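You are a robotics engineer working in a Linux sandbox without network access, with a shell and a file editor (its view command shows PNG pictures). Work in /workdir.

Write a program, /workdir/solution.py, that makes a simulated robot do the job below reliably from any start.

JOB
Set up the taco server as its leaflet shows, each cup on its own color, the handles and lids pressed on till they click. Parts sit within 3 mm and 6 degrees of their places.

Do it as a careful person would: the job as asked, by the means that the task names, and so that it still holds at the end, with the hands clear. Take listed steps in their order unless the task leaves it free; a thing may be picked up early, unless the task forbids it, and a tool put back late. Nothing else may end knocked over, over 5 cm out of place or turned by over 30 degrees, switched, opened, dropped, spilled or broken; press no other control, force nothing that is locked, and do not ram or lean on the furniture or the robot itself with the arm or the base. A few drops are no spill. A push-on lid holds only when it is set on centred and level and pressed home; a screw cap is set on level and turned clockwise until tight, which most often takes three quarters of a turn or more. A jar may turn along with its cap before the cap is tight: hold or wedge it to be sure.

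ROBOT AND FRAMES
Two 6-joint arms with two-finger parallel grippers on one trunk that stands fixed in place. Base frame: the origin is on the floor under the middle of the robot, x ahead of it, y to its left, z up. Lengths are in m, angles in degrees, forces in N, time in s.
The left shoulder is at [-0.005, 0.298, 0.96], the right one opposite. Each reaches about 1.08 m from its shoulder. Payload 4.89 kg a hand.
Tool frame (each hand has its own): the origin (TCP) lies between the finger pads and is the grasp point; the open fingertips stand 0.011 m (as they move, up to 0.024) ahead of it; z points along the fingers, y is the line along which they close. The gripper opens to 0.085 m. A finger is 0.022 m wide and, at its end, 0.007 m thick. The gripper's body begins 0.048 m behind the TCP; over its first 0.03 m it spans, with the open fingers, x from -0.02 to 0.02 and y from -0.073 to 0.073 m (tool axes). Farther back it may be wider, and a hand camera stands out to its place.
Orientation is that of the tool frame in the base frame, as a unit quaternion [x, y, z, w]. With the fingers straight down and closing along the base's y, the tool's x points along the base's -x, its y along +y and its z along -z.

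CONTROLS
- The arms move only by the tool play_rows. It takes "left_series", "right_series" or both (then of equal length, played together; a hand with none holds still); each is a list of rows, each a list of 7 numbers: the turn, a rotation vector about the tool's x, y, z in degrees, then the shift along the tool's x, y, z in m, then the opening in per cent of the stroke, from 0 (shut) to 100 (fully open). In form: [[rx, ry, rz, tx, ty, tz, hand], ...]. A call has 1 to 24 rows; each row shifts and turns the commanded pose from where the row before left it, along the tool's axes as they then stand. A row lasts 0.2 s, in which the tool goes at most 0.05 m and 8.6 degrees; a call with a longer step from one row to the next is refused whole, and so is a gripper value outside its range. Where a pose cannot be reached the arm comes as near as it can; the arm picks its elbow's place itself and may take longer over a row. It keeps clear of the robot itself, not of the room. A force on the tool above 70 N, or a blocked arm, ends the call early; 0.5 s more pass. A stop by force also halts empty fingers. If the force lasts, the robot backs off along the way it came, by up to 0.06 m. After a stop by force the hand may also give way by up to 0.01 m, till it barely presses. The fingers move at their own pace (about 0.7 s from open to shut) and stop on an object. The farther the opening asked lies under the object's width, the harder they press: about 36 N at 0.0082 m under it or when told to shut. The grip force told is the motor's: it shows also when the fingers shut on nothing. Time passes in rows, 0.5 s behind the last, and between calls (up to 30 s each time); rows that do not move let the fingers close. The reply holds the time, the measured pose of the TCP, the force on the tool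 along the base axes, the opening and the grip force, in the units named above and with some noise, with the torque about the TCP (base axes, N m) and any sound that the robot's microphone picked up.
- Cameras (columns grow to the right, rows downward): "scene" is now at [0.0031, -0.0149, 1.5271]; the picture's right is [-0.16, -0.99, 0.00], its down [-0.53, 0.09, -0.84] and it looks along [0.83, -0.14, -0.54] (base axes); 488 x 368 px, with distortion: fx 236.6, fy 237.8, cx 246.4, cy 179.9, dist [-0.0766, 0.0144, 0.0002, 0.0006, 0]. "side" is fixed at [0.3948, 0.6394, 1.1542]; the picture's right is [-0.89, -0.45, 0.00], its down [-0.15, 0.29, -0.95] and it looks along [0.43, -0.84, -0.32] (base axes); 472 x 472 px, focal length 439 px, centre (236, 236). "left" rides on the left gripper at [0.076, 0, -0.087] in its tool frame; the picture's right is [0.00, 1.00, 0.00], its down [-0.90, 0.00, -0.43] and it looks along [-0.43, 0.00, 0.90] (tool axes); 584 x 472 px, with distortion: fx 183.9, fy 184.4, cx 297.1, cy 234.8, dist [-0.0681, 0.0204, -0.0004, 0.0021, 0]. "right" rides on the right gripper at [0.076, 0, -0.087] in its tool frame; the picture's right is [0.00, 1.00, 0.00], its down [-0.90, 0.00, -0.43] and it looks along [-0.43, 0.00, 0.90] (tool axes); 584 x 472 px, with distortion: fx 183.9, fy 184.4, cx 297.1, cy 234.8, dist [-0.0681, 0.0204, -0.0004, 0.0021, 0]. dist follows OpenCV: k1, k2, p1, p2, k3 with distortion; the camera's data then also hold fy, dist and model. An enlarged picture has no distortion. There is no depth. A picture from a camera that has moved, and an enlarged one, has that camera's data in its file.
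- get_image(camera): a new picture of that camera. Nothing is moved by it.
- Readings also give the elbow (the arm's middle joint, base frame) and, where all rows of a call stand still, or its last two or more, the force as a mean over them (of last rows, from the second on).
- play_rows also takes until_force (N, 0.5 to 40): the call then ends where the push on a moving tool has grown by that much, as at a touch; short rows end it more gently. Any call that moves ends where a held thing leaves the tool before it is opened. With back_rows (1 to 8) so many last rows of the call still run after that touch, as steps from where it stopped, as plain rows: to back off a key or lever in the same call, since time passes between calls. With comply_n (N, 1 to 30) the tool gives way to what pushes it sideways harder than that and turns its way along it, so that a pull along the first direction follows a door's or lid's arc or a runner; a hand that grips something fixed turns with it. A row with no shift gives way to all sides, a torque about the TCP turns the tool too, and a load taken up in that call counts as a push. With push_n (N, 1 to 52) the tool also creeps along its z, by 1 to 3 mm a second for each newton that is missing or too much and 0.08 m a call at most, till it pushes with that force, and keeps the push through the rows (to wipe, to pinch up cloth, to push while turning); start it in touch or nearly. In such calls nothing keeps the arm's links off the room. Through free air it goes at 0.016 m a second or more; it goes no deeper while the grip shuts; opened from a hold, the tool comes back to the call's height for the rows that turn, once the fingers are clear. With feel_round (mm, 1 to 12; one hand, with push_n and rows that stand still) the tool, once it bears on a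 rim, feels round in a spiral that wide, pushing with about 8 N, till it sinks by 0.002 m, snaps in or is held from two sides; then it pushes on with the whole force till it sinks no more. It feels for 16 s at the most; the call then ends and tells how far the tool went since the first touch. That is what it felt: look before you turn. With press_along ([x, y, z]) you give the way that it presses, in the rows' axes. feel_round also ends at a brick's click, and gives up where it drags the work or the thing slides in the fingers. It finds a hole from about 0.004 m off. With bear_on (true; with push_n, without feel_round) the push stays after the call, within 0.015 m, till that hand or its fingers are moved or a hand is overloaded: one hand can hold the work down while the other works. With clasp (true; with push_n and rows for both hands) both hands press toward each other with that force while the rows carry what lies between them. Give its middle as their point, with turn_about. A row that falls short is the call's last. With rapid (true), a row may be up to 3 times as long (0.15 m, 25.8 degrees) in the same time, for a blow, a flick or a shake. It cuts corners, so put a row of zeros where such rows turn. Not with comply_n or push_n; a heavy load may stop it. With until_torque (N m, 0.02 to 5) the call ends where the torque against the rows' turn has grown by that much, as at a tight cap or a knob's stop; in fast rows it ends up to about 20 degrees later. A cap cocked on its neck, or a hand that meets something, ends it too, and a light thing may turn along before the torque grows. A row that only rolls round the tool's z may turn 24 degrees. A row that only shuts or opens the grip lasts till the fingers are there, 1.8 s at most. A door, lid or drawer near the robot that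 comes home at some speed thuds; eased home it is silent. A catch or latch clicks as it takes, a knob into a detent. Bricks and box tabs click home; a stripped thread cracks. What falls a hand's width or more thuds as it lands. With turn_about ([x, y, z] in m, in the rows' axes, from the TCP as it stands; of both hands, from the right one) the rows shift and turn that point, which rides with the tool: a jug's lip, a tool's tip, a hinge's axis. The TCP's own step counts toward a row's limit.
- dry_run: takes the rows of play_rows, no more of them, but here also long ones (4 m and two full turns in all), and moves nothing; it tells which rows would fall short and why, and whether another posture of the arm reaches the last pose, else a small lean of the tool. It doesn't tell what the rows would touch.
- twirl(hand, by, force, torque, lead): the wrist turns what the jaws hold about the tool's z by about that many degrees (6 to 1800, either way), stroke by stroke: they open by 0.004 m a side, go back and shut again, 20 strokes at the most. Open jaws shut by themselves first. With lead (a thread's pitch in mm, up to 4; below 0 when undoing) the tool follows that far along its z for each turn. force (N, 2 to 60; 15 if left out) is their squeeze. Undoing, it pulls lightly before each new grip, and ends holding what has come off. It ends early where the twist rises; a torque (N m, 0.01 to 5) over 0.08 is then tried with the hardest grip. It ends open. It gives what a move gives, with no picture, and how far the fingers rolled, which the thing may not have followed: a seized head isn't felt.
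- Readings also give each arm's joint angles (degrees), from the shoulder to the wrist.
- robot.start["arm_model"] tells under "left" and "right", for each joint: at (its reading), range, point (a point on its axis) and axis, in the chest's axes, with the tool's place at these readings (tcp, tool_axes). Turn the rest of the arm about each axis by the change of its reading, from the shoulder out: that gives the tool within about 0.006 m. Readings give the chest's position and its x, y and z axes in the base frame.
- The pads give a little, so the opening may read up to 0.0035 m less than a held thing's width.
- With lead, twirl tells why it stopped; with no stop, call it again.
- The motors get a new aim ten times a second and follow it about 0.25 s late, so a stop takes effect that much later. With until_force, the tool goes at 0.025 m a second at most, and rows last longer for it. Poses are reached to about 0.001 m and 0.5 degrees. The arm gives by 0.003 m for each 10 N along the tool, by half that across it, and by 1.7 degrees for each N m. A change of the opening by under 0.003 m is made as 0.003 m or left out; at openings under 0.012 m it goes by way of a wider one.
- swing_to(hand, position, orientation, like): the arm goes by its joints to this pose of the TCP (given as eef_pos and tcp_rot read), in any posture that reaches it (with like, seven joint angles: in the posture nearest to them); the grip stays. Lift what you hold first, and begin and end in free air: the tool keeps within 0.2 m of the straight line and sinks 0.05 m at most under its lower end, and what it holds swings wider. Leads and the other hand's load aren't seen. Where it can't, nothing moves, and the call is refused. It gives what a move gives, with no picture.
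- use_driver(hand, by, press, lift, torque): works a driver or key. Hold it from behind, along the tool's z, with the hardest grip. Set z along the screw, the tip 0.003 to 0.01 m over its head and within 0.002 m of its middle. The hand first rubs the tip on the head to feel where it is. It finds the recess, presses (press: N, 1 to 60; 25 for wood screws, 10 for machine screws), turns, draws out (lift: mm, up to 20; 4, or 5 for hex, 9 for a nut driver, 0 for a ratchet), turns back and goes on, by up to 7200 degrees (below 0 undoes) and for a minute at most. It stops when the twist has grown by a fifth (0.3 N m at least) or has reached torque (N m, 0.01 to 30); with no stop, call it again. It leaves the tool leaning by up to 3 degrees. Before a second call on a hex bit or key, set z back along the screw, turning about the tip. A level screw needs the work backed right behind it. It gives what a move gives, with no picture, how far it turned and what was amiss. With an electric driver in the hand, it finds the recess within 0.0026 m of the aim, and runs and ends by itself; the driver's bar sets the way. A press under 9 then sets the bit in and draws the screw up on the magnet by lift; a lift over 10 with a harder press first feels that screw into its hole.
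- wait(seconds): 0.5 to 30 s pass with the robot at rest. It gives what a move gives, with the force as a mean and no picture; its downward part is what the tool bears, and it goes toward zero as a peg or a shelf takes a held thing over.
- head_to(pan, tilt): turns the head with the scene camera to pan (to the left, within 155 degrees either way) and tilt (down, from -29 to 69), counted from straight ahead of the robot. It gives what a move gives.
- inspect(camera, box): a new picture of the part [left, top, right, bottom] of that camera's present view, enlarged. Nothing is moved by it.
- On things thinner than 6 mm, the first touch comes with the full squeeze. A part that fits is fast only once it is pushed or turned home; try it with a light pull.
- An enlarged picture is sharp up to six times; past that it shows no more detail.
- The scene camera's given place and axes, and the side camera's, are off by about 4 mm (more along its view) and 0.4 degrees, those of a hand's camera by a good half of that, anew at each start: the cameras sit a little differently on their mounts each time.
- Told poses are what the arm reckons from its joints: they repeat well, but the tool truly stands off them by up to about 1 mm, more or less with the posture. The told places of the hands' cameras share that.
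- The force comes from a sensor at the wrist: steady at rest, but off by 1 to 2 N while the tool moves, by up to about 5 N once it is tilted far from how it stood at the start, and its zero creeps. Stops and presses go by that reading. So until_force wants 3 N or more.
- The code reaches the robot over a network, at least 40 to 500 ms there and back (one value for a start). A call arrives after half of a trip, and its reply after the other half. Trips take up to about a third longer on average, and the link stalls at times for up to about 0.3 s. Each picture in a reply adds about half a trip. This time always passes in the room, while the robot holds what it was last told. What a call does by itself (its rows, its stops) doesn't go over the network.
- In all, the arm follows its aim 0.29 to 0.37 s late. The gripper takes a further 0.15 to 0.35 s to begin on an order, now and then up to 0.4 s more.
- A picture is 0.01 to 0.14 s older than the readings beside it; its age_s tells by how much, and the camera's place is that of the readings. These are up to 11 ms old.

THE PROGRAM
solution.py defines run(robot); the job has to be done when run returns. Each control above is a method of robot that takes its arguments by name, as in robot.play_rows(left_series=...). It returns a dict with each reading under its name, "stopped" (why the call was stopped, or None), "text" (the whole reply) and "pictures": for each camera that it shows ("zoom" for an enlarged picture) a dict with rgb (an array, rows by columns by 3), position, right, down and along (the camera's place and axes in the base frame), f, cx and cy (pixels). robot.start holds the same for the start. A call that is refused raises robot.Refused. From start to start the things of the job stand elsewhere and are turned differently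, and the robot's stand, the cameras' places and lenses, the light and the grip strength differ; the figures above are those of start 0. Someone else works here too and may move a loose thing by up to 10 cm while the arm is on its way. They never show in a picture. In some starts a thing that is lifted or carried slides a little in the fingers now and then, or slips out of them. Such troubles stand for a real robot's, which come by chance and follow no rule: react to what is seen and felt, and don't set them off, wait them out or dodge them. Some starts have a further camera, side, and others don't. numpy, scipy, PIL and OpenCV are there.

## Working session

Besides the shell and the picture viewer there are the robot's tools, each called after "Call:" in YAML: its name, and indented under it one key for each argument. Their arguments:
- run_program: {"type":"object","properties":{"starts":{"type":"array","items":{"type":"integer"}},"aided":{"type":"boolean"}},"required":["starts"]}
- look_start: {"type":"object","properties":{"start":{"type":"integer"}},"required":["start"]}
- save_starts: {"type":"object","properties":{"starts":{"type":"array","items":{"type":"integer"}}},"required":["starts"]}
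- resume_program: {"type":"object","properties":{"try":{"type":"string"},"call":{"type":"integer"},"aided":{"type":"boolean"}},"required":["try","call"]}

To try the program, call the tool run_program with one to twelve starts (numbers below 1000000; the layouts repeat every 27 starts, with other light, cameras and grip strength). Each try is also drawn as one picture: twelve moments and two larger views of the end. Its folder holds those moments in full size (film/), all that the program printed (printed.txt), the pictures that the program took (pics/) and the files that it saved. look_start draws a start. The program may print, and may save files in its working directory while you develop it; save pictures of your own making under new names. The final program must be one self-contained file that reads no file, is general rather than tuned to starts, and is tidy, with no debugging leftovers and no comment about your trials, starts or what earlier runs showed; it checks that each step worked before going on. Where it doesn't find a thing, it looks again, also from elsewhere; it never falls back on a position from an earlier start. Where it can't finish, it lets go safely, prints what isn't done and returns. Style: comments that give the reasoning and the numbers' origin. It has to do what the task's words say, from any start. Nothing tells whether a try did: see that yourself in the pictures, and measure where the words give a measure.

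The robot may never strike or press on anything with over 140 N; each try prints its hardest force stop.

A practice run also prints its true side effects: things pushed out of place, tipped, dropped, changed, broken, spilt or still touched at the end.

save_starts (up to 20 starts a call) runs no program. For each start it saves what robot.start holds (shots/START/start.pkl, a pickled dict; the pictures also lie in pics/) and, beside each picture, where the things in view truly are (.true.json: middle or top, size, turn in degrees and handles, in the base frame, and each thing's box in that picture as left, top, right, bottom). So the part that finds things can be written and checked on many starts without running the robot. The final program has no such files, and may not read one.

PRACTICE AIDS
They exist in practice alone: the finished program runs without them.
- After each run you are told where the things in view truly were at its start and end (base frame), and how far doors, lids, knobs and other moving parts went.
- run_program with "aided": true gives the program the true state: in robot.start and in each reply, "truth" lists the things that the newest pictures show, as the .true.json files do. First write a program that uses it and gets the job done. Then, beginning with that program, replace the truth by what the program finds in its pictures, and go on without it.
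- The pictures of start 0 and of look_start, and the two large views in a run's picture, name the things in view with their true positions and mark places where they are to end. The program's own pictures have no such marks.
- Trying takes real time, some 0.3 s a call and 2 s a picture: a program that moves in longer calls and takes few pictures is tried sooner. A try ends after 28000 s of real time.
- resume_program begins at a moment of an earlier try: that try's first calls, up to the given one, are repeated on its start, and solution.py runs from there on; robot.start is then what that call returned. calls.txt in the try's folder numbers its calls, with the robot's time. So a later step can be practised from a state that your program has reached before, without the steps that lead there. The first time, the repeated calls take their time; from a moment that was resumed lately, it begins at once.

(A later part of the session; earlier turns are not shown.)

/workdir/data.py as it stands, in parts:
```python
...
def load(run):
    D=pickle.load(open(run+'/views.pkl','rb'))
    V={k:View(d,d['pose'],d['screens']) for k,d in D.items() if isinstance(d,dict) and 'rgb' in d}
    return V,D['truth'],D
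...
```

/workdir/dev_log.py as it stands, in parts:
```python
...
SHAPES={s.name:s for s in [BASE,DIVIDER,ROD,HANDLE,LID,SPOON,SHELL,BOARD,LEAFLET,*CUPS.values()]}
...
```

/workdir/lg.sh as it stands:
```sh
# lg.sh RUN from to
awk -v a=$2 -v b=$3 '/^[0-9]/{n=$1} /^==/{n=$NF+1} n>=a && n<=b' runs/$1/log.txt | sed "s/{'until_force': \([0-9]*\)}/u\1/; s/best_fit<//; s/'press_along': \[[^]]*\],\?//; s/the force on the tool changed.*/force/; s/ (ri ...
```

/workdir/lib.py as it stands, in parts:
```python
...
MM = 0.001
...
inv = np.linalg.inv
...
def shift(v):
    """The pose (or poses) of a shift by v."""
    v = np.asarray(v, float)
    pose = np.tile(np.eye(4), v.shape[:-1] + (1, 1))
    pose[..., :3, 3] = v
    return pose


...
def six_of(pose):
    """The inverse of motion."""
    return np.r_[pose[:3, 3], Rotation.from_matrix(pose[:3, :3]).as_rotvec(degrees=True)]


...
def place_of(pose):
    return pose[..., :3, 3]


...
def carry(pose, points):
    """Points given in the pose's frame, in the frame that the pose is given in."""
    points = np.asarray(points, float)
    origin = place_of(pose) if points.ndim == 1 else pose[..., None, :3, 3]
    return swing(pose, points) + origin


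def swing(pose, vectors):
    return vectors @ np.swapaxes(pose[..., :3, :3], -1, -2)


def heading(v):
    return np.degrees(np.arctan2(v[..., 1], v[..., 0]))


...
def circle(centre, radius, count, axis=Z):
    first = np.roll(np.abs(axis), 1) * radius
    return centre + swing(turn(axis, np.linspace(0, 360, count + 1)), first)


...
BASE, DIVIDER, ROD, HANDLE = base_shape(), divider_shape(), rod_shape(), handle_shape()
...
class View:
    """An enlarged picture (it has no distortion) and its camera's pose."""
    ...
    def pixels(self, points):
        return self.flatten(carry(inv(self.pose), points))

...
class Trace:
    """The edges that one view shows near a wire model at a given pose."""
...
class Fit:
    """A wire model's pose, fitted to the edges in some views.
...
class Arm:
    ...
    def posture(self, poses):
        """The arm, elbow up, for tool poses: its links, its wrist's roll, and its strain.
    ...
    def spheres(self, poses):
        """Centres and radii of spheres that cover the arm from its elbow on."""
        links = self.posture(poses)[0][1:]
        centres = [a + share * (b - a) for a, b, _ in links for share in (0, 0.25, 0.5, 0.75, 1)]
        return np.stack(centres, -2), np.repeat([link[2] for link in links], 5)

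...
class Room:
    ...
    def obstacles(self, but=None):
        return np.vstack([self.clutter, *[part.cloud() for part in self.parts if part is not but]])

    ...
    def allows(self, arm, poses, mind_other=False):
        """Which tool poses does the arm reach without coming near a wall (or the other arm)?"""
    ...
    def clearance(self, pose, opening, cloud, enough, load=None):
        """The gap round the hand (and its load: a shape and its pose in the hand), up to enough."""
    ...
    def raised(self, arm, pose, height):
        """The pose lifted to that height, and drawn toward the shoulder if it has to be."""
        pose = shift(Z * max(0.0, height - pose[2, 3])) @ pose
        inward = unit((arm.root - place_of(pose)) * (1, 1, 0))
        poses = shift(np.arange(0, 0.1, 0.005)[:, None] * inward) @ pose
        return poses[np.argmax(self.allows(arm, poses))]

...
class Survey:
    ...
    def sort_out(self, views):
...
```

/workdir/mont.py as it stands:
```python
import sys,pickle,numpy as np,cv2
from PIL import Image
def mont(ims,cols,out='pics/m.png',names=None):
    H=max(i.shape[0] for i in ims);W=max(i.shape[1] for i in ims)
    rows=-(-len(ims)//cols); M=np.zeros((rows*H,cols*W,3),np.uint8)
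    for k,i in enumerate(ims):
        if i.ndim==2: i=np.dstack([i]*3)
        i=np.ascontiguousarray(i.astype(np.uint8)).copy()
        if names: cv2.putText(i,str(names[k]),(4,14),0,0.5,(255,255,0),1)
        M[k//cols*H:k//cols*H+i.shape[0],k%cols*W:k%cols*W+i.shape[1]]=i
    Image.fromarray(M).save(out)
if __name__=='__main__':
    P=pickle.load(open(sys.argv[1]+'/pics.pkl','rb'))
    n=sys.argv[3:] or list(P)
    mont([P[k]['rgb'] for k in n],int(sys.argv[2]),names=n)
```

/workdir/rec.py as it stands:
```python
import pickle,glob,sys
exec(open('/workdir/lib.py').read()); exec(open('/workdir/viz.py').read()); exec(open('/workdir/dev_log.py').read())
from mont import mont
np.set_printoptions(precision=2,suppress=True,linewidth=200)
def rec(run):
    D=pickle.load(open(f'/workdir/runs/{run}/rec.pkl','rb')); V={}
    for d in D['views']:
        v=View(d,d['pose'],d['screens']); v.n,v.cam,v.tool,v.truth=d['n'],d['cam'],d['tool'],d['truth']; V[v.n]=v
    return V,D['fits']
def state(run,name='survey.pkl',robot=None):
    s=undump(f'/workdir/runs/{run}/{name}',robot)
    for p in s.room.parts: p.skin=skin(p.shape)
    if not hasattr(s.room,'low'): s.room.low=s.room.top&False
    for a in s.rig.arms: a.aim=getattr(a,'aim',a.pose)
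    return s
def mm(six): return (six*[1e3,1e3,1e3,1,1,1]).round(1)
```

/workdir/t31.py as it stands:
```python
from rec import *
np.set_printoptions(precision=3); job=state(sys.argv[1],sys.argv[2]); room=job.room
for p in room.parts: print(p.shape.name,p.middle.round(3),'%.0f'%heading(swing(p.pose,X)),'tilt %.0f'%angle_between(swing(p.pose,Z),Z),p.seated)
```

Call:
run_program:
  starts: [0,1,2,4,7,9,11,13]
  aided: true

```text
start 0: the program did not end by itself; ended at 76 s after 43 calls; force stops 0; side effects: none; picture: runs/022_start0/film.png
truly, at the start (base frame, m): taco server base middle [0.776, -0.265, 0.75], turned -91.0 degrees; rack divider middle [0.699, 0.065, 0.77], turned -98.0 degrees; rack divider middle [0.694, 0.03, 0.77], turned -98.0 degrees; rack divider middle [0.689, -0.006, 0.77], turned -98.0 degrees; rack divider middle [0.684, -0.042, 0.77], turned -98.0 degrees; taco shell middle [0.69, 0.136, 0.767], turned 100.0 degrees; taco shell middle [0.882, 0.007, 0.775], turned -86.0 degrees; taco shell middle [0.886, -0.047, 0.775], turned -86.0 degrees; tie rod middle [0.908, -0.29, 0.766], turned -180.0 degrees; guacamole cup middle [0.725, -0.484, 0.759], turned 88.0 degrees; dip spoon middle [0.948, -0.35, 0.79], turned -90.0 degrees; salsa cup middle [0.805, -0.681, 0.759], turned 119.0 degrees; dip spoon middle [0.948, -0.385, 0.79], turned -90.0 degrees; sour cream cup middle [0.82, -0.586, 0.759], turned 76.0 degrees; dip spoon middle [0.948, -0.42, 0.79], turned -90.0 degrees; carrying handle middle [0.943, 0.158, 0.747], turned 166.0 degrees
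truly, at the end (base frame, m): taco server base middle [0.776, -0.265, 0.75], turned -91.0 degrees; rack divider middle [0.699, 0.065, 0.77], turned -98.0 degrees; rack divider middle [0.694, 0.03, 0.77], turned -98.0 degrees; rack divider middle [0.689, -0.006, 0.77], turned -98.0 degrees; rack divider middle [0.684, -0.042, 0.77], turned -98.0 degrees; taco shell middle [0.69, 0.136, 0.767], turned 100.0 degrees; taco shell middle [0.882, 0.007, 0.775], turned -86.0 degrees; taco shell middle [0.886, -0.047, 0.775], turned -86.0 degrees; tie rod middle [0.908, -0.29, 0.766], turned -180.0 degrees; guacamole cup middle [0.725, -0.484, 0.759], turned 88.0 degrees; dip spoon middle [0.948, -0.35, 0.79], turned -90.0 degrees; salsa cup middle [0.805, -0.681, 0.759], turned 119.0 degrees; dip spoon middle [0.948, -0.385, 0.79], turned -90.0 degrees; sour cream cup middle [0.82, -0.586, 0.759], turned 76.0 degrees; dip spoon middle [0.948, -0.42, 0.79], turned -90.0 degrees; carrying handle middle [0.943, 0.158, 0.747], turned 166.0 degrees

start 1: the program ran to its end; ended at 797 s after 273 calls; force stops 0; side effects: none; picture: runs/022_start1/film.png
truly, at the start (base frame, m): taco server base middle [0.742, -0.315, 0.75], turned -91.0 degrees; rack divider middle [0.685, 0.028, 0.77], turned -78.0 degrees; rack divider middle [0.693, -0.007, 0.77], turned -78.0 degrees; rack divider middle [0.7, -0.042, 0.77], turned -78.0 degrees; rack divider middle [0.707, -0.078, 0.77], turned -78.0 degrees; taco shell middle [0.912, 0.08, 0.767], turned -99.0 degrees; taco shell middle [0.908, -0.053, 0.775], turned -85.0 degrees; taco shell middle [0.913, -0.107, 0.775], turned -85.0 degrees; tie rod middle [0.896, -0.359, 0.766], turned 177.0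 degrees; guacamole cup middle [0.742, -0.655, 0.759], turned 15.0 degrees; dip spoon middle [0.933, -0.421, 0.79], turned -93.0 degrees; salsa cup middle [1.106, -0.61, 0.759], turned -35.0 degrees; dip spoon middle [0.931, -0.456, 0.79], turned -93.0 degrees; sour cream cup middle [1.051, -0.734, 0.759], turned 152.0 degrees; dip spoon middle [0.93, -0.491, 0.79], turned -93.0 degrees; carrying handle middle [0.942, -0.247, 0.771], turned -3.0 degrees
truly, at the end (base frame, m): taco server base middle [0.739, -0.269, 0.75], turned -77.0 degrees; rack divider middle [0.739, -0.27, 0.771], turned -77.0 degrees; rack divider middle [0.733, -0.243, 0.779], turned -77.0 degrees; rack divider middle [0.724, -0.204, 0.776], turned -77.0 degrees; rack divider middle [0.714, -0.161, 0.776], turned -77.0 degrees; taco shell middle [0.912, 0.08, 0.767], turned -99.0 degrees; taco shell middle [0.908, -0.053, 0.775], turned -85.0 degrees; taco shell middle [0.913, -0.107, 0.775], turned -85.0 degrees; tie rod middle [0.886, -0.365, 0.756], turned 162.0 degrees; guacamole cup middle [0.742, -0.655, 0.759], turned 15.0 degrees; dip spoon middle [0.942, -0.421, 0.79], turned -93.0 degrees; salsa cup middle [1.106, -0.61, 0.759], turned -35.0 degrees; dip spoon middle [0.94, -0.456, 0.79], turned -93.0 degrees; sour cream cup middle [1.051, -0.734, 0.759], turned 152.0 degrees; dip spoon middle [0.938, -0.491, 0.79], turned -93.0 degrees; carrying handle middle [0.95, -0.246, 0.771], turned -3.0 degrees
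138 Trying again: the base is not where it was.
187 Trying again: the base is not where it was.
231 Trying again: the jaws missed the tie rod.
239 Trying again: the jaws missed the tie rod.
247 Trying again: the jaws missed the tie rod.
255 Trying again: the jaws missed the tie rod.
263 Trying again: the jaws missed the tie rod.
271 Trying again: the jaws missed the tie rod.
271 Stopped: the tie rod could not be put in
273 ['tie rod']

start 2: the program ran to its end; ended at 366 s after 189 calls; force stops 0; side effects: none; picture: runs/022_start2/film.png
truly, at the start (base frame, m): taco server base middle [0.754, -0.328, 0.75], turned -89.0 degrees; rack divider middle [0.696, -0.011, 0.77], turned -86.0 degrees; rack divider middle [0.698, -0.047, 0.77], turned -86.0 degrees; rack divider middle [0.701, -0.083, 0.77], turned -86.0 degrees; rack divider middle [0.703, -0.119, 0.77], turned -86.0 degrees; taco shell middle [0.918, 0.012, 0.775], turned -124.0 degrees; taco shell middle [0.888, -0.033, 0.775], turned -124.0 degrees; taco shell middle [0.858, -0.077, 0.775], turned -124.0 degrees; tie rod middle [0.892, -0.338, 0.766], turned -179.0 degrees; guacamole cup middle [0.644, -0.705, 0.759], turned -72.0 degrees; dip spoon middle [0.932, -0.398, 0.79], turned -90.0 degrees; salsa cup middle [0.923, -0.534, 0.759], turned 98.0 degrees; dip spoon middle [0.933, -0.433, 0.79], turned -90.0 degrees; sour cream cup middle [0.756, -0.652, 0.759], turned 0.0 degrees; dip spoon middle [0.933, -0.468, 0.79], turned -90.0 degrees; carrying handle middle [0.978, -0.263, 0.747], turned -176.0 degrees
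truly, at the end (base frame, m): taco server base middle [0.753, -0.328, 0.75], turned -89.0 degrees; rack divider middle [0.753, -0.348, 0.776], turned -89.0 degrees; rack divider middle [0.752, -0.304, 0.776], turned -89.0 degrees; rack divider middle [0.751, -0.26, 0.776], turned -89.0 degrees; rack divider middle [0.75, -0.216, 0.776], turned -89.0 degrees; taco shell middle [0.918, 0.012, 0.775], turned -124.0 degrees; taco shell middle [0.888, -0.033, 0.775], turned -124.0 degrees; taco shell middle [0.858, -0.077, 0.775], turned -124.0 degrees; tie rod middle [0.821, -0.284, 0.785], turned 1.0 degrees; guacamole cup middle [0.644, -0.705, 0.759], turned -72.0 degrees; dip spoon middle [0.932, -0.398, 0.79], turned -90.0 degrees; salsa cup middle [0.923, -0.534, 0.759], turned 98.0 degrees; dip spoon middle [0.933, -0.433, 0.79], turned -90.0 degrees; sour cream cup middle [0.756, -0.652, 0.759], turned 0.0 degrees; dip spoon middle [0.933, -0.468, 0.79], turned -90.0 degrees; carrying handle middle [0.756, -0.476, 0.774], turned -89.0 degrees
189 Stopped: the right arm finds no clear way
189 Stopped: the right arm finds no clear way
189 ['white cup']

start 4: the program ran to its end; ended at 601 s after 324 calls; force stops 0; side effects: none; picture: runs/022_start4/film.png
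truly, at the start (base frame, m): taco server base middle [0.733, -0.266, 0.75], turned -87.0 degrees; rack divider middle [0.706, 0.072, 0.77], turned -75.0 degrees; rack divider middle [0.715, 0.037, 0.77], turned -75.0 degrees; rack divider middle [0.725, 0.002, 0.77], turned -75.0 degrees; rack divider middle [0.734, -0.033, 0.77], turned -75.0 degrees; taco shell middle [0.911, 0.072, 0.775], turned -92.0 degrees; taco shell middle [0.909, 0.018, 0.775], turned -92.0 degrees; taco shell middle [0.906, -0.036, 0.775], turned -92.0 degrees; tie rod middle [0.891, -0.296, 0.766], turned 179.0 degrees; guacamole cup middle [0.725, -0.568, 0.759], turned 124.0 degrees; dip spoon middle [0.93, -0.357, 0.79], turned -91.0 degrees; salsa cup middle [0.93, -0.527, 0.759], turned -121.0 degrees; dip spoon middle [0.929, -0.392, 0.79], turned -91.0 degrees; sour cream cup middle [0.821, -0.486, 0.759], turned 11.0 degrees; dip spoon middle [0.929, -0.427, 0.79], turned -91.0 degrees; carrying handle middle [0.933, -0.182, 0.771], turned -1.0 degrees
truly, at the end (base frame, m): taco server base middle [0.733, -0.267, 0.75], turned -88.0 degrees; rack divider middle [0.732, -0.243, 0.776], turned -88.0 degrees; rack divider middle [0.73, -0.198, 0.776], turned -88.0 degrees; rack divider middle [0.734, -0.286, 0.776], turned -88.0 degrees; rack divider middle [0.728, -0.154, 0.776], turned -88.0 degrees; taco shell middle [0.911, 0.072, 0.775], turned -92.0 degrees; taco shell middle [0.909, 0.018, 0.775], turned -92.0 degrees; taco shell middle [0.906, -0.036, 0.775], turned -92.0 degrees; tie rod middle [0.8, -0.221, 0.785], turned -177.0 degrees; guacamole cup middle [0.8, -0.339, 0.77], turned 179.0 degrees; dip spoon middle [0.93, -0.357, 0.79], turned -91.0 degrees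; salsa cup middle [0.737, -0.342, 0.77], turned -96.0 degrees; dip spoon middle [0.93, -0.392, 0.79], turned -91.0 degrees; sour cream cup middle [0.672, -0.344, 0.77], turned 12.0 degrees; dip spoon middle [0.929, -0.427, 0.79], turned -91.0 degrees; carrying handle middle [0.727, -0.119, 0.774], turned -88.0 degrees
296 review flags white cup
299 review flags red cup
302 Trying again: the red cup does not sit right.
305 Trying again: the red cup does not sit right.
308 Trying again: the red cup does not sit right.
311 Trying again: the red cup does not sit right.
314 Trying again: the red cup does not sit right.
317 Trying again: the red cup does not sit right.
320 Trying again: the red cup does not sit right.
323 Trying again: the red cup does not sit right.
323 Stopped: the red cup could not be put in
324 ['red cup']

start 7: the program did not end by itself; ended at 70 s after 43 calls; force stops 0; side effects: none; picture: runs/022_start7/film.png
truly, at the start (base frame, m): taco server base middle [0.765, -0.33, 0.75], turned -90.0 degrees; rack divider middle [0.704, -0.013, 0.77], turned -87.0 degrees; rack divider middle [0.706, -0.049, 0.77], turned -87.0 degrees; rack divider middle [0.709, -0.085, 0.77], turned -87.0 degrees; rack divider middle [0.711, -0.121, 0.77], turned -87.0 degrees; taco shell middle [0.72, 0.057, 0.767], turned -100.0 degrees; taco shell middle [0.882, -0.064, 0.775], turned -93.0 degrees; taco shell middle [0.879, -0.118, 0.775], turned -93.0 degrees; tie rod middle [0.922, -0.388, 0.766], turned -173.0 degrees; guacamole cup middle [0.673, -0.688, 0.759], turned -71.0 degrees; dip spoon middle [0.969, -0.442, 0.79], turned -83.0 degrees; salsa cup middle [0.816, -0.601, 0.759], turned -42.0 degrees; dip spoon middle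 [0.974, -0.477, 0.79], turned -83.0 degrees; sour cream cup middle [0.819, -0.728, 0.759], turned 79.0 degrees; dip spoon middle [0.978, -0.512, 0.79], turned -83.0 degrees; carrying handle middle [1.062, -0.111, 0.747], turned 92.0 degrees
truly, at the end (base frame, m): taco server base middle [0.765, -0.33, 0.75], turned -90.0 degrees; rack divider middle [0.704, -0.013, 0.77], turned -87.0 degrees; rack divider middle [0.706, -0.049, 0.77], turned -87.0 degrees; rack divider middle [0.709, -0.085, 0.77], turned -87.0 degrees; rack divider middle [0.711, -0.121, 0.77], turned -87.0 degrees; taco shell middle [0.72, 0.057, 0.767], turned -100.0 degrees; taco shell middle [0.882, -0.064, 0.775], turned -93.0 degrees; taco shell middle [0.879, -0.118, 0.775], turned -93.0 degrees; tie rod middle [0.922, -0.388, 0.766], turned -173.0 degrees; guacamole cup middle [0.673, -0.688, 0.759], turned -71.0 degrees; dip spoon middle [0.969, -0.442, 0.79], turned -83.0 degrees; salsa cup middle [0.816, -0.601, 0.759], turned -42.0 degrees; dip spoon middle [0.974, -0.477, 0.79], turned -83.0 degrees; sour cream cup middle [0.819, -0.728, 0.759], turned 79.0 degrees; dip spoon middle [0.978, -0.512, 0.79], turned -83.0 degrees; carrying handle middle [1.062, -0.111, 0.747], turned 92.0 degrees

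start 9: the program ran to its end; ended at 767 s after 366 calls; force stops 0; side effects: none; picture: runs/022_start9/film.png
truly, at the start (base frame, m): taco server base middle [0.743, -0.318, 0.75], turned -94.0 degrees; rack divider middle [0.738, 0.007, 0.77], turned -107.0 degrees; rack divider middle [0.728, -0.027, 0.77], turned -107.0 degrees; rack divider middle [0.718, -0.061, 0.77], turned -107.0 degrees; rack divider middle [0.707, -0.096, 0.77], turned -107.0 degrees; taco shell middle [0.944, 0.079, 0.767], turned -41.0 degrees; taco shell middle [0.892, -0.055, 0.775], turned -90.0 degrees; taco shell middle [0.892, -0.109, 0.775], turned -90.0 degrees; tie rod middle [0.929, -0.347, 0.766], turned -179.0 degrees; guacamole cup middle [0.691, -0.671, 0.759], turned -34.0 degrees; dip spoon middle [0.971, -0.406, 0.79], turned -89.0 degrees; salsa cup middle [0.916, -0.576, 0.759], turned -72.0 degrees; dip spoon middle [0.972, -0.441, 0.79], turned -89.0 degrees; sour cream cup middle [0.803, -0.641, 0.759], turned -177.0 degrees; dip spoon middle [0.973, -0.476, 0.79], turned -89.0 degrees; carrying handle middle [0.894, -0.188, 0.747], turned 168.0 degrees
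truly, at the end (base frame, m): taco server base middle [0.743, -0.318, 0.75], turned -94.0 degrees; rack divider middle [0.745, -0.294, 0.776], turned -94.0 degrees; rack divider middle [0.748, -0.25, 0.776], turned -94.0 degrees; rack divider middle [0.751, -0.207, 0.776], turned -94.0 degrees; rack divider middle [0.742, -0.338, 0.776], turned -94.0 degrees; taco shell middle [0.944, 0.079, 0.767], turned -41.0 degrees; taco shell middle [0.892, -0.055, 0.775], turned -90.0 degrees; taco shell middle [0.892, -0.109, 0.775], turned -90.0 degrees; tie rod middle [0.815, -0.281, 0.785], turned -4.0 degrees; guacamole cup middle [0.802, -0.398, 0.77], turned 29.0 degrees; dip spoon middle [0.971, -0.406, 0.79], turned -89.0 degrees; salsa cup middle [0.738, -0.394, 0.77], turned -59.0 degrees; dip spoon middle [0.972, -0.441, 0.79], turned -89.0 degrees; sour cream cup middle [0.674, -0.389, 0.77], turned -148.0 degrees; dip spoon middle [0.973, -0.476, 0.79], turned -89.0 degrees; carrying handle middle [0.732, -0.466, 0.774], turned -94.0 degrees
201 Trying again: the right arm did not get there: stopped in row 5 (right hand): the held thing left the tool; the commanded pose is now the measured one.
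341 review flags white cup
344 Trying again: the white cup does not sit right.
347 Trying again: the white cup does not sit right.
350 Trying again: the white cup does not sit right.
353 Trying again: the white cup does not sit right.
356 Trying again: the white cup does not sit right.
359 Trying again: the white cup does not sit right.
362 Trying again: the white cup does not sit right.
365 Trying again: the white cup does not sit right.
365 Stopped: the white cup could not be put in
366 ['white cup']

start 11: the program did not end by itself; ended at 75 s after 42 calls; force stops 0; side effects: none; picture: runs/022_start11/film.png
truly, at the start (base frame, m): taco server base middle [0.763, -0.368, 0.75], turned -86.0 degrees; rack divider middle [0.723, -0.042, 0.77], turned -104.0 degrees; rack divider middle [0.715, -0.077, 0.77], turned -104.0 degrees; rack divider middle [0.706, -0.112, 0.77], turned -104.0 degrees; rack divider middle [0.697, -0.147, 0.77], turned -104.0 degrees; taco shell middle [0.973, 0.008, 0.767], turned -175.0 degrees; taco shell middle [0.881, -0.096, 0.775], turned -82.0 degrees; taco shell middle [0.889, -0.149, 0.775], turned -82.0 degrees; tie rod middle [0.908, -0.39, 0.766], turned -180.0 degrees; guacamole cup middle [0.787, -0.593, 0.759], turned -88.0 degrees; dip spoon middle [0.948, -0.45, 0.79], turned -90.0 degrees; salsa cup middle [0.96, -0.593, 0.759], turned -7.0 degrees; dip spoon middle [0.948, -0.485, 0.79], turned -90.0 degrees; sour cream cup middle [1.068, -0.669, 0.759], turned 134.0 degrees; dip spoon middle [0.948, -0.52, 0.79], turned -90.0 degrees; carrying handle middle [0.976, -0.232, 0.747], turned 30.0 degrees
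truly, at the end (base frame, m): taco server base middle [0.763, -0.368, 0.75], turned -86.0 degrees; rack divider middle [0.723, -0.042, 0.77], turned -104.0 degrees; rack divider middle [0.715, -0.077, 0.77], turned -104.0 degrees; rack divider middle [0.706, -0.112, 0.77], turned -104.0 degrees; rack divider middle [0.697, -0.147, 0.77], turned -104.0 degrees; taco shell middle [0.973, 0.008, 0.767], turned -175.0 degrees; taco shell middle [0.881, -0.096, 0.775], turned -82.0 degrees; taco shell middle [0.889, -0.149, 0.775], turned -82.0 degrees; tie rod middle [0.908, -0.39, 0.766], turned -180.0 degrees; guacamole cup middle [0.787, -0.593, 0.759], turned -88.0 degrees; dip spoon middle [0.948, -0.45, 0.79], turned -90.0 degrees; salsa cup middle [0.96, -0.593, 0.759], turned -7.0 degrees; dip spoon middle [0.948, -0.485, 0.79], turned -90.0 degrees; sour cream cup middle [1.068, -0.669, 0.759], turned 134.0 degrees; dip spoon middle [0.948, -0.52, 0.79], turned -90.0 degrees; carrying handle middle [0.976, -0.232, 0.747], turned 30.0 degrees

start 13: the program ran to its end; ended at 730 s after 373 calls; force stops 0; side effects: none; picture: runs/022_start13/film.png
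truly, at the start (base frame, m): taco server base middle [0.716, -0.31, 0.75], turned 90.0 degrees; rack divider middle [0.732, 0.019, 0.77], turned -93.0 degrees; rack divider middle [0.73, -0.017, 0.77], turned -93.0 degrees; rack divider middle [0.728, -0.053, 0.77], turned -93.0 degrees; rack divider middle [0.726, -0.089, 0.77], turned -93.0 degrees; taco shell middle [0.884, 0.077, 0.767], turned 95.0 degrees; taco shell middle [0.892, -0.045, 0.775], turned -83.0 degrees; taco shell middle [0.898, -0.099, 0.775], turned -83.0 degrees; tie rod middle [0.908, -0.34, 0.766], turned -180.0 degrees; guacamole cup middle [0.655, -0.585, 0.759], turned 83.0 degrees; dip spoon middle [0.948, -0.4, 0.79], turned -90.0 degrees; salsa cup middle [0.948, -0.606, 0.759], turned -176.0 degrees; dip spoon middle [0.948, -0.435, 0.79], turned -90.0 degrees; sour cream cup middle [0.817, -0.532, 0.759], turned 172.0 degrees; dip spoon middle [0.948, -0.47, 0.79], turned -90.0 degrees; carrying handle middle [0.971, -0.194, 0.769], turned 28.0 degrees
truly, at the end (base frame, m): taco server base middle [0.716, -0.31, 0.75], turned 90.0 degrees; rack divider middle [0.716, -0.422, 0.776], turned 90.0 degrees; rack divider middle [0.716, -0.378, 0.776], turned 90.0 degrees; rack divider middle [0.716, -0.334, 0.776], turned 90.0 degrees; rack divider middle [0.716, -0.291, 0.776], turned 90.0 degrees; taco shell middle [0.884, 0.077, 0.767], turned 95.0 degrees; taco shell middle [0.892, -0.045, 0.775], turned -83.0 degrees; taco shell middle [0.898, -0.099, 0.775], turned -83.0 degrees; tie rod middle [0.647, -0.353, 0.785], turned 0.0 degrees; guacamole cup middle [0.652, -0.234, 0.77], turned 149.0 degrees; dip spoon middle [0.948, -0.4, 0.79], turned -90.0 degrees; salsa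 cup middle [0.716, -0.234, 0.77], turned -157.0 degrees; dip spoon middle [0.948, -0.435, 0.79], turned -90.0 degrees; sour cream cup middle [0.78, -0.234, 0.77], turned -166.0 degrees; dip spoon middle [0.948, -0.47, 0.79], turned -90.0 degrees; carrying handle middle [0.716, -0.162, 0.774], turned 90.0 degrees
293 Trying again: the right arm did not get there: stopped in row 10 (right hand): the held thing left the tool; the commanded pose is now the measured one.
345 review flags white cup
348 review flags red cup
351 Trying again: the red cup does not sit right.
354 Trying again: the red cup does not sit right.
357 Trying again: the red cup does not sit right.
360 Trying again: the red cup does not sit right.
363 Trying again: the red cup does not sit right.
366 Trying again: the red cup does not sit right.
369 Trying again: the red cup does not sit right.
372 Trying again: the red cup does not sit right.
372 Stopped: the red cup could not be put in
373 ['red cup']
```

```bash
cd /workdir && free -m; cat /sys/fs/cgroup/memory.max /sys/fs/cgroup/memory.events 2>/dev/null | tr '\n' ' '; tail -3 runs/022_start0/printed.txt; grep -n "^== tie" runs/022_start1/log.txt; bash lg.sh 022_start1 120 142 140 | grep -v "align"; bash lg.sh 022_start2 183 190 140 | grep -v fit
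```

```text
               total        used        free      shared  buff/cache   available
Mem:            3984         382        3009          13         817        3602
Swap:              0           0           0
173:== tie rod 123
121 r 10 21.1 [.7883, -.3169, .9429] F [-.7, .0, .4] w .0181 .0 
 fit base views_on_base .75 [331] [ .1 .4 -.1 0. -0. 0. ]
 fit base views_on_base .75 [331] [ .1 .5 -.1 0. -0. 0. ]
 fit divider is_home .78 [76, 92] [ 0. .5 .2 -.1 -0. .1]
 fit divider is_home .81 [84, 104] [ .1 1.2 .5 -.8 -.3 .1]
 misfit divider .0010 .7
 fit divider is_home .76 [84, 104] [ .2 -0. .1 -.1 -.1 0. ]
 fit divider is_home .77 [84, 104] [ .3 -.2 .2 -.2 -.5 -0. ]
 misfit divider .0002 .2
 fit divider is_home .68 [85, 97] [.2 1.5 .1 .2 0. 0. ]
 fit divider is_home .75 [89, 101] [.2 2.8 .1 .8 .1 .2]
 misfit divider .0010 1.0
 fit divider is_home .74 [94, 104] [-0. .1 -.2 .1 -0. 0. ]
 fit divider is_home .75 [94, 104] [ 0. .2 -.4 .2 -.1 0. ]
 misfit divider .0003 .2
== tie rod 123
124 r 18 25.8 [.8966, -.3721, .8298] F [.6, -.5, .0] w .0219 .1 
 fit tie rod look .69 [54] [-.8 -0. -.1 -0. 0. .2]
 fit tie rod look .74 [54] [-1. -0. -.1 -0. 0. .7]
126 r 4 21.1 [.8966, -.3721, .8299] F [.6, -.1, .0] w .0181 .1 
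127 r 4 21.1 u10 [.8952, -.4005, .7884] F [-.3, -1.0, -.3] w .0181 .0 
128 r 1 .0 [.8952, -.4004, .7884] F [-.4, -1.2, -.3] w .0059 27.3 
129 r 5 .0 [.8949, -.4006, .8136] F [.6, -.5, -.1] w .0059 27.4 
130 r 11 .0 [.8053, -.4723, .809] F [1.1, -1.4, -.4] w .0059 27.6 
 fit base views_on_base .79 [42] [-.2 1.2 -.3 0. 0. 0. ]
 fit base views_on_base .85 [42] [-.3 1.8 -.1 0. 0. .1]
 fit tie rod sight .48 [22, 35] [-0. .2 .1 .1 .1 0. ]
 fit tie rod sight .69 [22, 35] [-.9 .7 2.1 .8 .6 1.9]
133 r 2 .0 [.8068, -.4654, .807] F [1.0, -1.3, -.9] w .0059 27.0 
134 r 24 .0 u6 [.8072, -.4555, .807] F [.2, -1.0, -.2] w .0059 27.1 stopped in row 6: force
135 r 5 .0 {'push_n': 14, 'feel_round': 3} [.8089, -.3983, .8034] F [1.1, -1.8, -.1] w .0059 27.5 [.84, -6.21, -.13]
 to go 41.7
136 r 5 .0 [.8072, -.4727, .8063] F [.5, -1.1, -.4] w .0059 27.4 
 fit base views_on_base .03 [43] [-.3 0. 0. -0. 0. -0. ]
 fit base views_on_base .03 [43] [-.7 -.3 0. -0. -0. -.1]
!! Trying again: the base is not where it was.
139 r 4 .0 [.8072, -.4726, .8062] F [.1, -.9, -.4] w .0059 27.4 
140 r 11 .0 [.8958, -.4015, .8109] F [.5, -.4, .1] w .0059 27.0 
141 r 10 .0 u6 [.8949, -.4003, .7886] F [.8, -1.6, 1.7] w .0059 27.3 stopped in row 10: force
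142 r 5 .0 {'push_n': 14, 'feel_round': 3} [.8948, -.4025, .7858] F [2.5, 2.9, 6.0] w .0059 27.4 [-.4, -1.49, 7.39]
183 r 2 74.8 [.7574, -.489, .7988] F [.1, .7, -.3] w .074 26.8 
184 r 7 74.8 u6 [.7572, -.489, .7932] F [-.5, .3, -.6] w .074 26.5 stopped in row 5: force
185 r 5 74.8 {'push_n': 14, 'feel_round': 3} [.7563, -.4897, .7798] F [-.4, .5, 1.3] w .074 26.8 snap stopped in row 5: it sank and bears ag
 to go -2.0
186 r 1 9.3 [.7563, -.4896, .7797] F [.3, .4, .3] w .0768 .0 
187 r 6 9.3 [.7573, -.5205, .8186] F [.1, .7, .0] w .0768 .0 
!! Stopped: the right arm finds no clear way
!! Stopped: the right arm finds no clear way
!! ['white cup']
```

```bash
cd /workdir && cat > t35.py <<'E'
from rec import *
run=sys.argv[1]; V,F=rec(run); ims=[]
fs=[f for f in F if f['shape']=='tie rod' and f['by'].endswith('sight')][:2]
b=[f for f in F if f['shape']=='base' and f['n']==fs[0]['n']][0]['pose']
for n,pose in fs[0]['views']:
    v=V[n]; v.pose=pose
    c=carry(fs[0]['pose'],np.array([-125 if v.cam=='scene' else -5,0,0])*MM); p=v.pixels(c)
    sc=v.f/carry(inv(v.pose),c)[2]; size=500; k=size/(0.1*sc)
    M=np.array([[k,0,size/2-k*p[0]],[0,k,size/2-k*p[1]]]); im=cv2.warpAffine(v.rgb.astype(np.uint8),M,(size,size),flags=cv2.INTER_CUBIC)
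    for sh,P,col in ((ROD,fs[0]['pose'],(255,0,0)),(ROD,fs[1]['pose'],(0,255,0)),(DIVIDER,b@shift(.02*X),(0,255,255))):
        for q in Trace(sh,P,v,2*MM).pixels@M[:,:2].T+M[:,2]: cv2.circle(im,(int(q[0]*16),int(q[1]*16)),20,col,-1,cv2.LINE_AA,4)
    ims.append(im)
for f in fs: print('tip in base',carry(inv(b)@f['pose'],-.146*X)*1e3,'grip',carry(inv(b)@f['pose'],-.015*X)*1e3)
print(place_of(b)*1e3,heading(b[:3,0]),carry(fs[0]['pose'],ROD.middle)*1e3,[(t['name'],t['centre'],t['yaw'],t.get('tilt')) for t in v.truth if 'rod' in t['name'] or 'base' in t['name']])
mont(ims,2)
E
python3 t35.py 022_start1
```

```text
tip in base [35.35 67.82 26.82] grip [166.35  67.77  26.45]
tip in base [34.59 63.61 30.07] grip [165.52  67.79  28.57]
[ 738.37 -314.4   760.74] -90.42258689579357 [ 805.29 -431.22  787.47] [('taco server base', [0.736, -0.315, 0.75], -90.0, 0), ('tie rod', [0.804, -0.431, 0.786], 157.0, 91)]
```

View /workdir/pics/m.png

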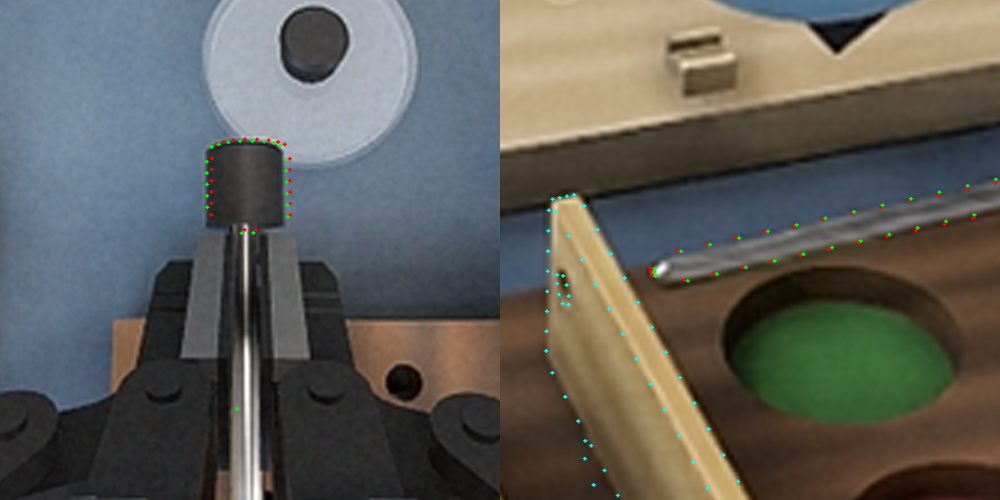

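```bash
cd /workdir && cat > t36.py <<'E'
from rec import *
for run in sys.argv[1:]:
    V,F=rec(run); out=[]
    fs=[f for f in F if f['by'].endswith('<sight') and f['shape'] in('divider','white cup','red cup')][::2]
    for f in fs[:1]+fs[3:5]:
        vs=[]
        for n,pose in f['views']: V[n].pose=pose; vs.append(V[n])
        g=Fit(SHAPES[f['shape']],f['start'],vs[:1],[.003]*3+[.01]*3,f['axes'],2*MM,f['screens'])
        out.append('%s %.2f %s'%(f['shape'][:3],g.score,(swing(inv(f['axes']),place_of(g.pose-f['start']))*1e3).round(1)))
    job=state(run,sorted(glob.glob(f'runs/{run}/job*.pkl'),key=lambda s:(len(s),s))[0].split('/')[-1])
    t=[t for t in V[min(V)].truth if 'base' in t['name']][0]
    print(run,'err',mm(six_of(job.rig.arms[0].camera.error)),'base',((job.room.base.middle-t['centre'])*1e3).round(1),['%.2f'%f['score'] for f in F if f['by'].startswith('mount')],'\n    ',*out)
E
python3 t36.py 022_start{1,2,4,9,13} 021_start{3,6}
```

```text
022_start1 err [-1.1  1.5  4.3 -0.1 -0.1 -0.1] base [0.5 0.4 0.9] ['0.84', '0.87', '0.78', '0.89'] 
     div 0.96 [ 0.1 -0.1  0.7] div 0.90 [0.1 0.6 0.3]
022_start2 err [-0.1 -0.9  1.6 -0.  -0.1 -0.1] base [-0.4  0.3  0.4] ['0.84', '0.88', '0.79', '0.89'] 
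     div 0.89 [0.4 0.2 0.4] div 0.98 [-0.1 -0.1  0.1]
022_start4 err [-1.8 -1.8 -0.4 -0.1 -0.   0.1] base [ 2.2  0.6 -0.1] ['0.76', '0.85', '0.77', '0.91'] 
     div 0.89 [0.3 0.9 0.9] div 0.96 [-0.1  0.4  0.5] whi 0.92 [ 0.8  0.5 -0.5]
022_start9 err [-2.2  0.2  0.9  0.1  0.  -0.1] base [-0.   0.1 -0.1] ['0.73', '0.84', '0.81', '0.89'] 
     div 0.98 [-0.1  0.   0.1] div 0.99 [ 0.2 -0.2  0.3] whi 0.89 [ 0.3  0.  -0.2]
022_start13 err [-0.3  1.5  1.2  0.   0.3  0. ] base [-0.1  0.3  0.2] ['0.81', '0.90', '0.92', '0.84'] 
     div 0.96 [0.1 0.4 0.5] div 0.96 [0.2 0.8 0.1] whi 0.93 [-0.2  0.2 -0.3]
021_start3 err [-2.1  0.4 -3.2 -0.2 -0.2 -0.1] base [ 0.4  0.1 -0.1] ['0.85', '0.90', '0.84', '0.90'] 
     div 0.87 [0. 0. 1.] div 0.84 [0.1 0.6 0.9] whi 0.83 [-0.   0.3 -0.5]
021_start6 err [-0.3  1.9 -5.4  0.  -0.2 -0.2] base [-0.2 -0.8 -0.1] ['0.77', '0.84', '0.77', '0.89'] 
     div 0.98 [0.3 0.4 0.3] div 0.91 [0.3 0.8 0.4] whi 0.88 [ 0.7 -0.1 -0.5]
```

```bash
cd /workdir && bash lg.sh 022_start9 198 203 110 | grep -v fit; bash lg.sh 022_start13 290 295 110 | grep -v fit; cat > slides.py <<'E'
from rec import *
for run in sys.argv[1:]:
    F=pickle.load(open(f'/workdir/runs/{run}/rec.pkl','rb'))['fits']; fs=[f for f in F if f['by']=='best_fit<sight']
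    for a,b in zip(fs[::2],fs[1::2]):
        if b['score']>a['score']+.09 or a['score']<.45: print(run,a['n'],a['shape'],'%.2f %.2f'%(a['score'],b['score']),mm(six_of(inv(a['axes'])@b['pose']@inv(a['start'])@a['axes'])))
E
python3 slides.py 022_start{1,2,4,9,13} 021_start{3,6}; python3 t31.py 022_start2 $(ls -t runs/022_start2 | grep job | sort -V | tail -1) | grep -E "cup|lid"
```

```text
198 r 4 77.4 u10 [.8025, -.6407, .7818] F [-1.9, .5, .6] w .0666 .1 
199 r 1 58.0 [.8025, -.6407, .782] F [-2.1, .4, .5] w .0528 17.6 
200 r 5 58.0 [.8025, -.6404, .8069] F [-1.4, .2, -1.0] w .0528 17.7 
201 r 16 58.0 [.7776, -.5922, .8728] F [-.9, -.3, .0] w .0493 .0 stopped in row 5: the held thing left the too
!! Trying again: the right arm did not get there: stopped in row 5: the held thing left the tool.
202 r 4 58.0 [.7777, -.5923, .8728] F [-1.0, -.3, .4] w .0493 .1 
203 r 1 77.4 [.7777, -.5923, .8729] F [-.7, -.2, .1] w .0659 .0 
290 r 4 34.6 u10 [.8125, -.65, .7749] F [.1, -.7, .7] w .03 .0 
291 r 1 8.8 [.8125, -.65, .7749] F [.1, -.8, .8] w .0178 23.8 
292 r 5 8.8 [.813, -.6501, .8002] F [.1, -.8, .1] w .0178 23.9 
293 r 20 8.8 [.7284, -.4316, .8753] F [-.1, -1.2, .4] w .0081 .1 thud stopped in row 10: the held thing left t
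!! Trying again: the right arm did not get there: stopped in row 10: the held thing left the tool.
294 r 4 8.8 [.7284, -.4316, .8754] F [.0, -1.4, .3] w .0081 .0 
295 r 1 34.6 [.7284, -.4316, .8754] F [-.2, -1.3, .3] w .03 .1 
022_start1 132 tie rod 0.48 0.69 [ 0.6 -0.1 -2.3  1.8 -0.6 -1. ]
022_start2 123 tie rod 0.61 0.70 [ 0.7  0.1 -0.5 -0.4 -0.6 -0.1]
022_start2 182 handle 0.57 0.69 [-1.  -0.2  0.9  0.1  0.4 -0.4]
022_start4 124 tie rod 0.58 0.69 [ 0.5 -0.1 -1.7  1.1 -0.7 -0.7]
022_start4 150 handle 0.59 0.68 [-0.1  0.   0.9 -0.3  0.2  1.8]
022_start4 171 handle 0.39 0.65 [ 0.8  0.  -5.   0.  -1.1  0.2]
022_start4 244 lid 0.28 0.40 [ 0.6  0.1 -1.3 -1.3  0.9  1.1]
022_start9 179 handle 0.33 0.58 [ 1.5 -0.   0.  -2.2  1.1 -2.3]
022_start13 181 handle 0.47 0.68 [-2.   0.  -2.6 -1.3  2.6  0.8]
022_start13 184 handle 0.62 0.79 [-0.8  0.  -1.4 -0.1  3.1  0.7]
021_start3 102 base 0.79 0.93 [-2.1  0.2  0.  -0.  -0.   0.3]
021_start3 266 lid 0.54 0.75 [-0.7 -0.1 -1.4  0.6 -0.2  0. ]
021_start3 329 base 0.30 0.30 [-0.  -0.2 -0.  -0.  -0.   0. ]
021_start6 328 base 0.34 0.34 [-0.  -0.1 -0.  -0.  -0.   0.1]
white cup [ 0.757 -0.651  0.76 ] 4 tilt 0 False
red cup [ 0.923 -0.533  0.759] -7 tilt 0 False
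green cup [ 0.644 -0.705  0.76 ] -5 tilt 0 False
lid [ 0.919 -0.642  0.751] 4 tilt 0 False
lid [ 0.786 -0.746  0.751] -0 tilt 0 False
lid [ 0.835 -0.544  0.751] -7 tilt 0 False
```

```bash
cd /workdir && cat > t37.py <<'E'
from rec import *
run='022_start2'; V,F=rec(run); job=state(run,sorted(glob.glob(f'runs/{run}/job*.pkl'),key=lambda s:(len(s),s))[-1].split('/')[-1]); s=job.room; arm=job.rig.arms[0]
seat=job.steps[2][1]; p=[p for p in s.parts if p.shape is HANDLE and not p.seated][0]; p.pose=s.base.pose@seat.pose
arm.aim=V[188].tool; arm.opening=.077
for nm,p in (('start',arm.aim),):
    print(nm,place_of(p),'z',p[:3,2],'x',p[:3,0],arm.posture(p)[1:],s.allows(arm,p,True),s.clearance(p,arm.opening,s.obstacles(arm.held),.02))
    print([ (int(s.allows(arm,s.raised(arm,p,p[2,3]+h))),round(float(s.clearance(s.raised(arm,p,p[2,3]+h),arm.opening,s.obstacles(arm.held),.02)),3)) for h in np.arange(0,.2,.02)])
    c,r=arm.spheres(p); print([((c-pt)@n-r).min()*1e3 for pt,n in s.walls],(c[:,2]-r).min()-s.height)
E
python3 t37.py; cat > t38.py <<'E'
from rec import *
import resource,time
def mem(): return resource.getrusage(resource.RUSAGE_SELF).ru_maxrss//1024
run='020_start6'; print(mem()); D=pickle.load(open(f'/workdir/runs/{run}/rec.pkl','rb')); job=state(run,'job42.pkl')
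ds=[d for d in D['views'] if 18<d['n']<=42]; del D; print(len(ds),mem())
vs=[View(d,d['pose'],d['screens']) for d in ds]; print(mem())
for v in vs: v.edge_distance,v.colours
print(mem()); import rec as R; f0=R.find
def f(shape,*a,**k): t=time.time(); r=f0(shape,*a,**k); print(shape.name,mem(),'%.0f'%(time.time()-t),end='; '); return r
R.find=f; job.survey.dropped=set(); job.survey.sort_out(vs); print(mem())
E
python3 t38.py
```

```text
start [ 0.76 -0.52  0.82] z [-0.02  0.63 -0.78] x [ 0.02 -0.78 -0.63] (np.float64(-128.3640943195145), array(0.)) False 0.02
[(1, 0.02), (1, 0.02), (1, 0.02), (1, 0.02), (1, 0.02), (1, 0.02), (1, 0.02), (1, 0.02), (1, 0.02), (1, 0.02)]
[np.float64(17.56209656613443), np.float64(460.8553733848106)] 0.17049207991643456
101
16 131
168
350
board 746 6; divider 747 6; shell 747 4; spoon 1028 9; white cup 1028 1; red cup 1028 1; green cup 1028 1; tie rod 1028 5; handle 1028 5; lid 1028 2; 1028
```

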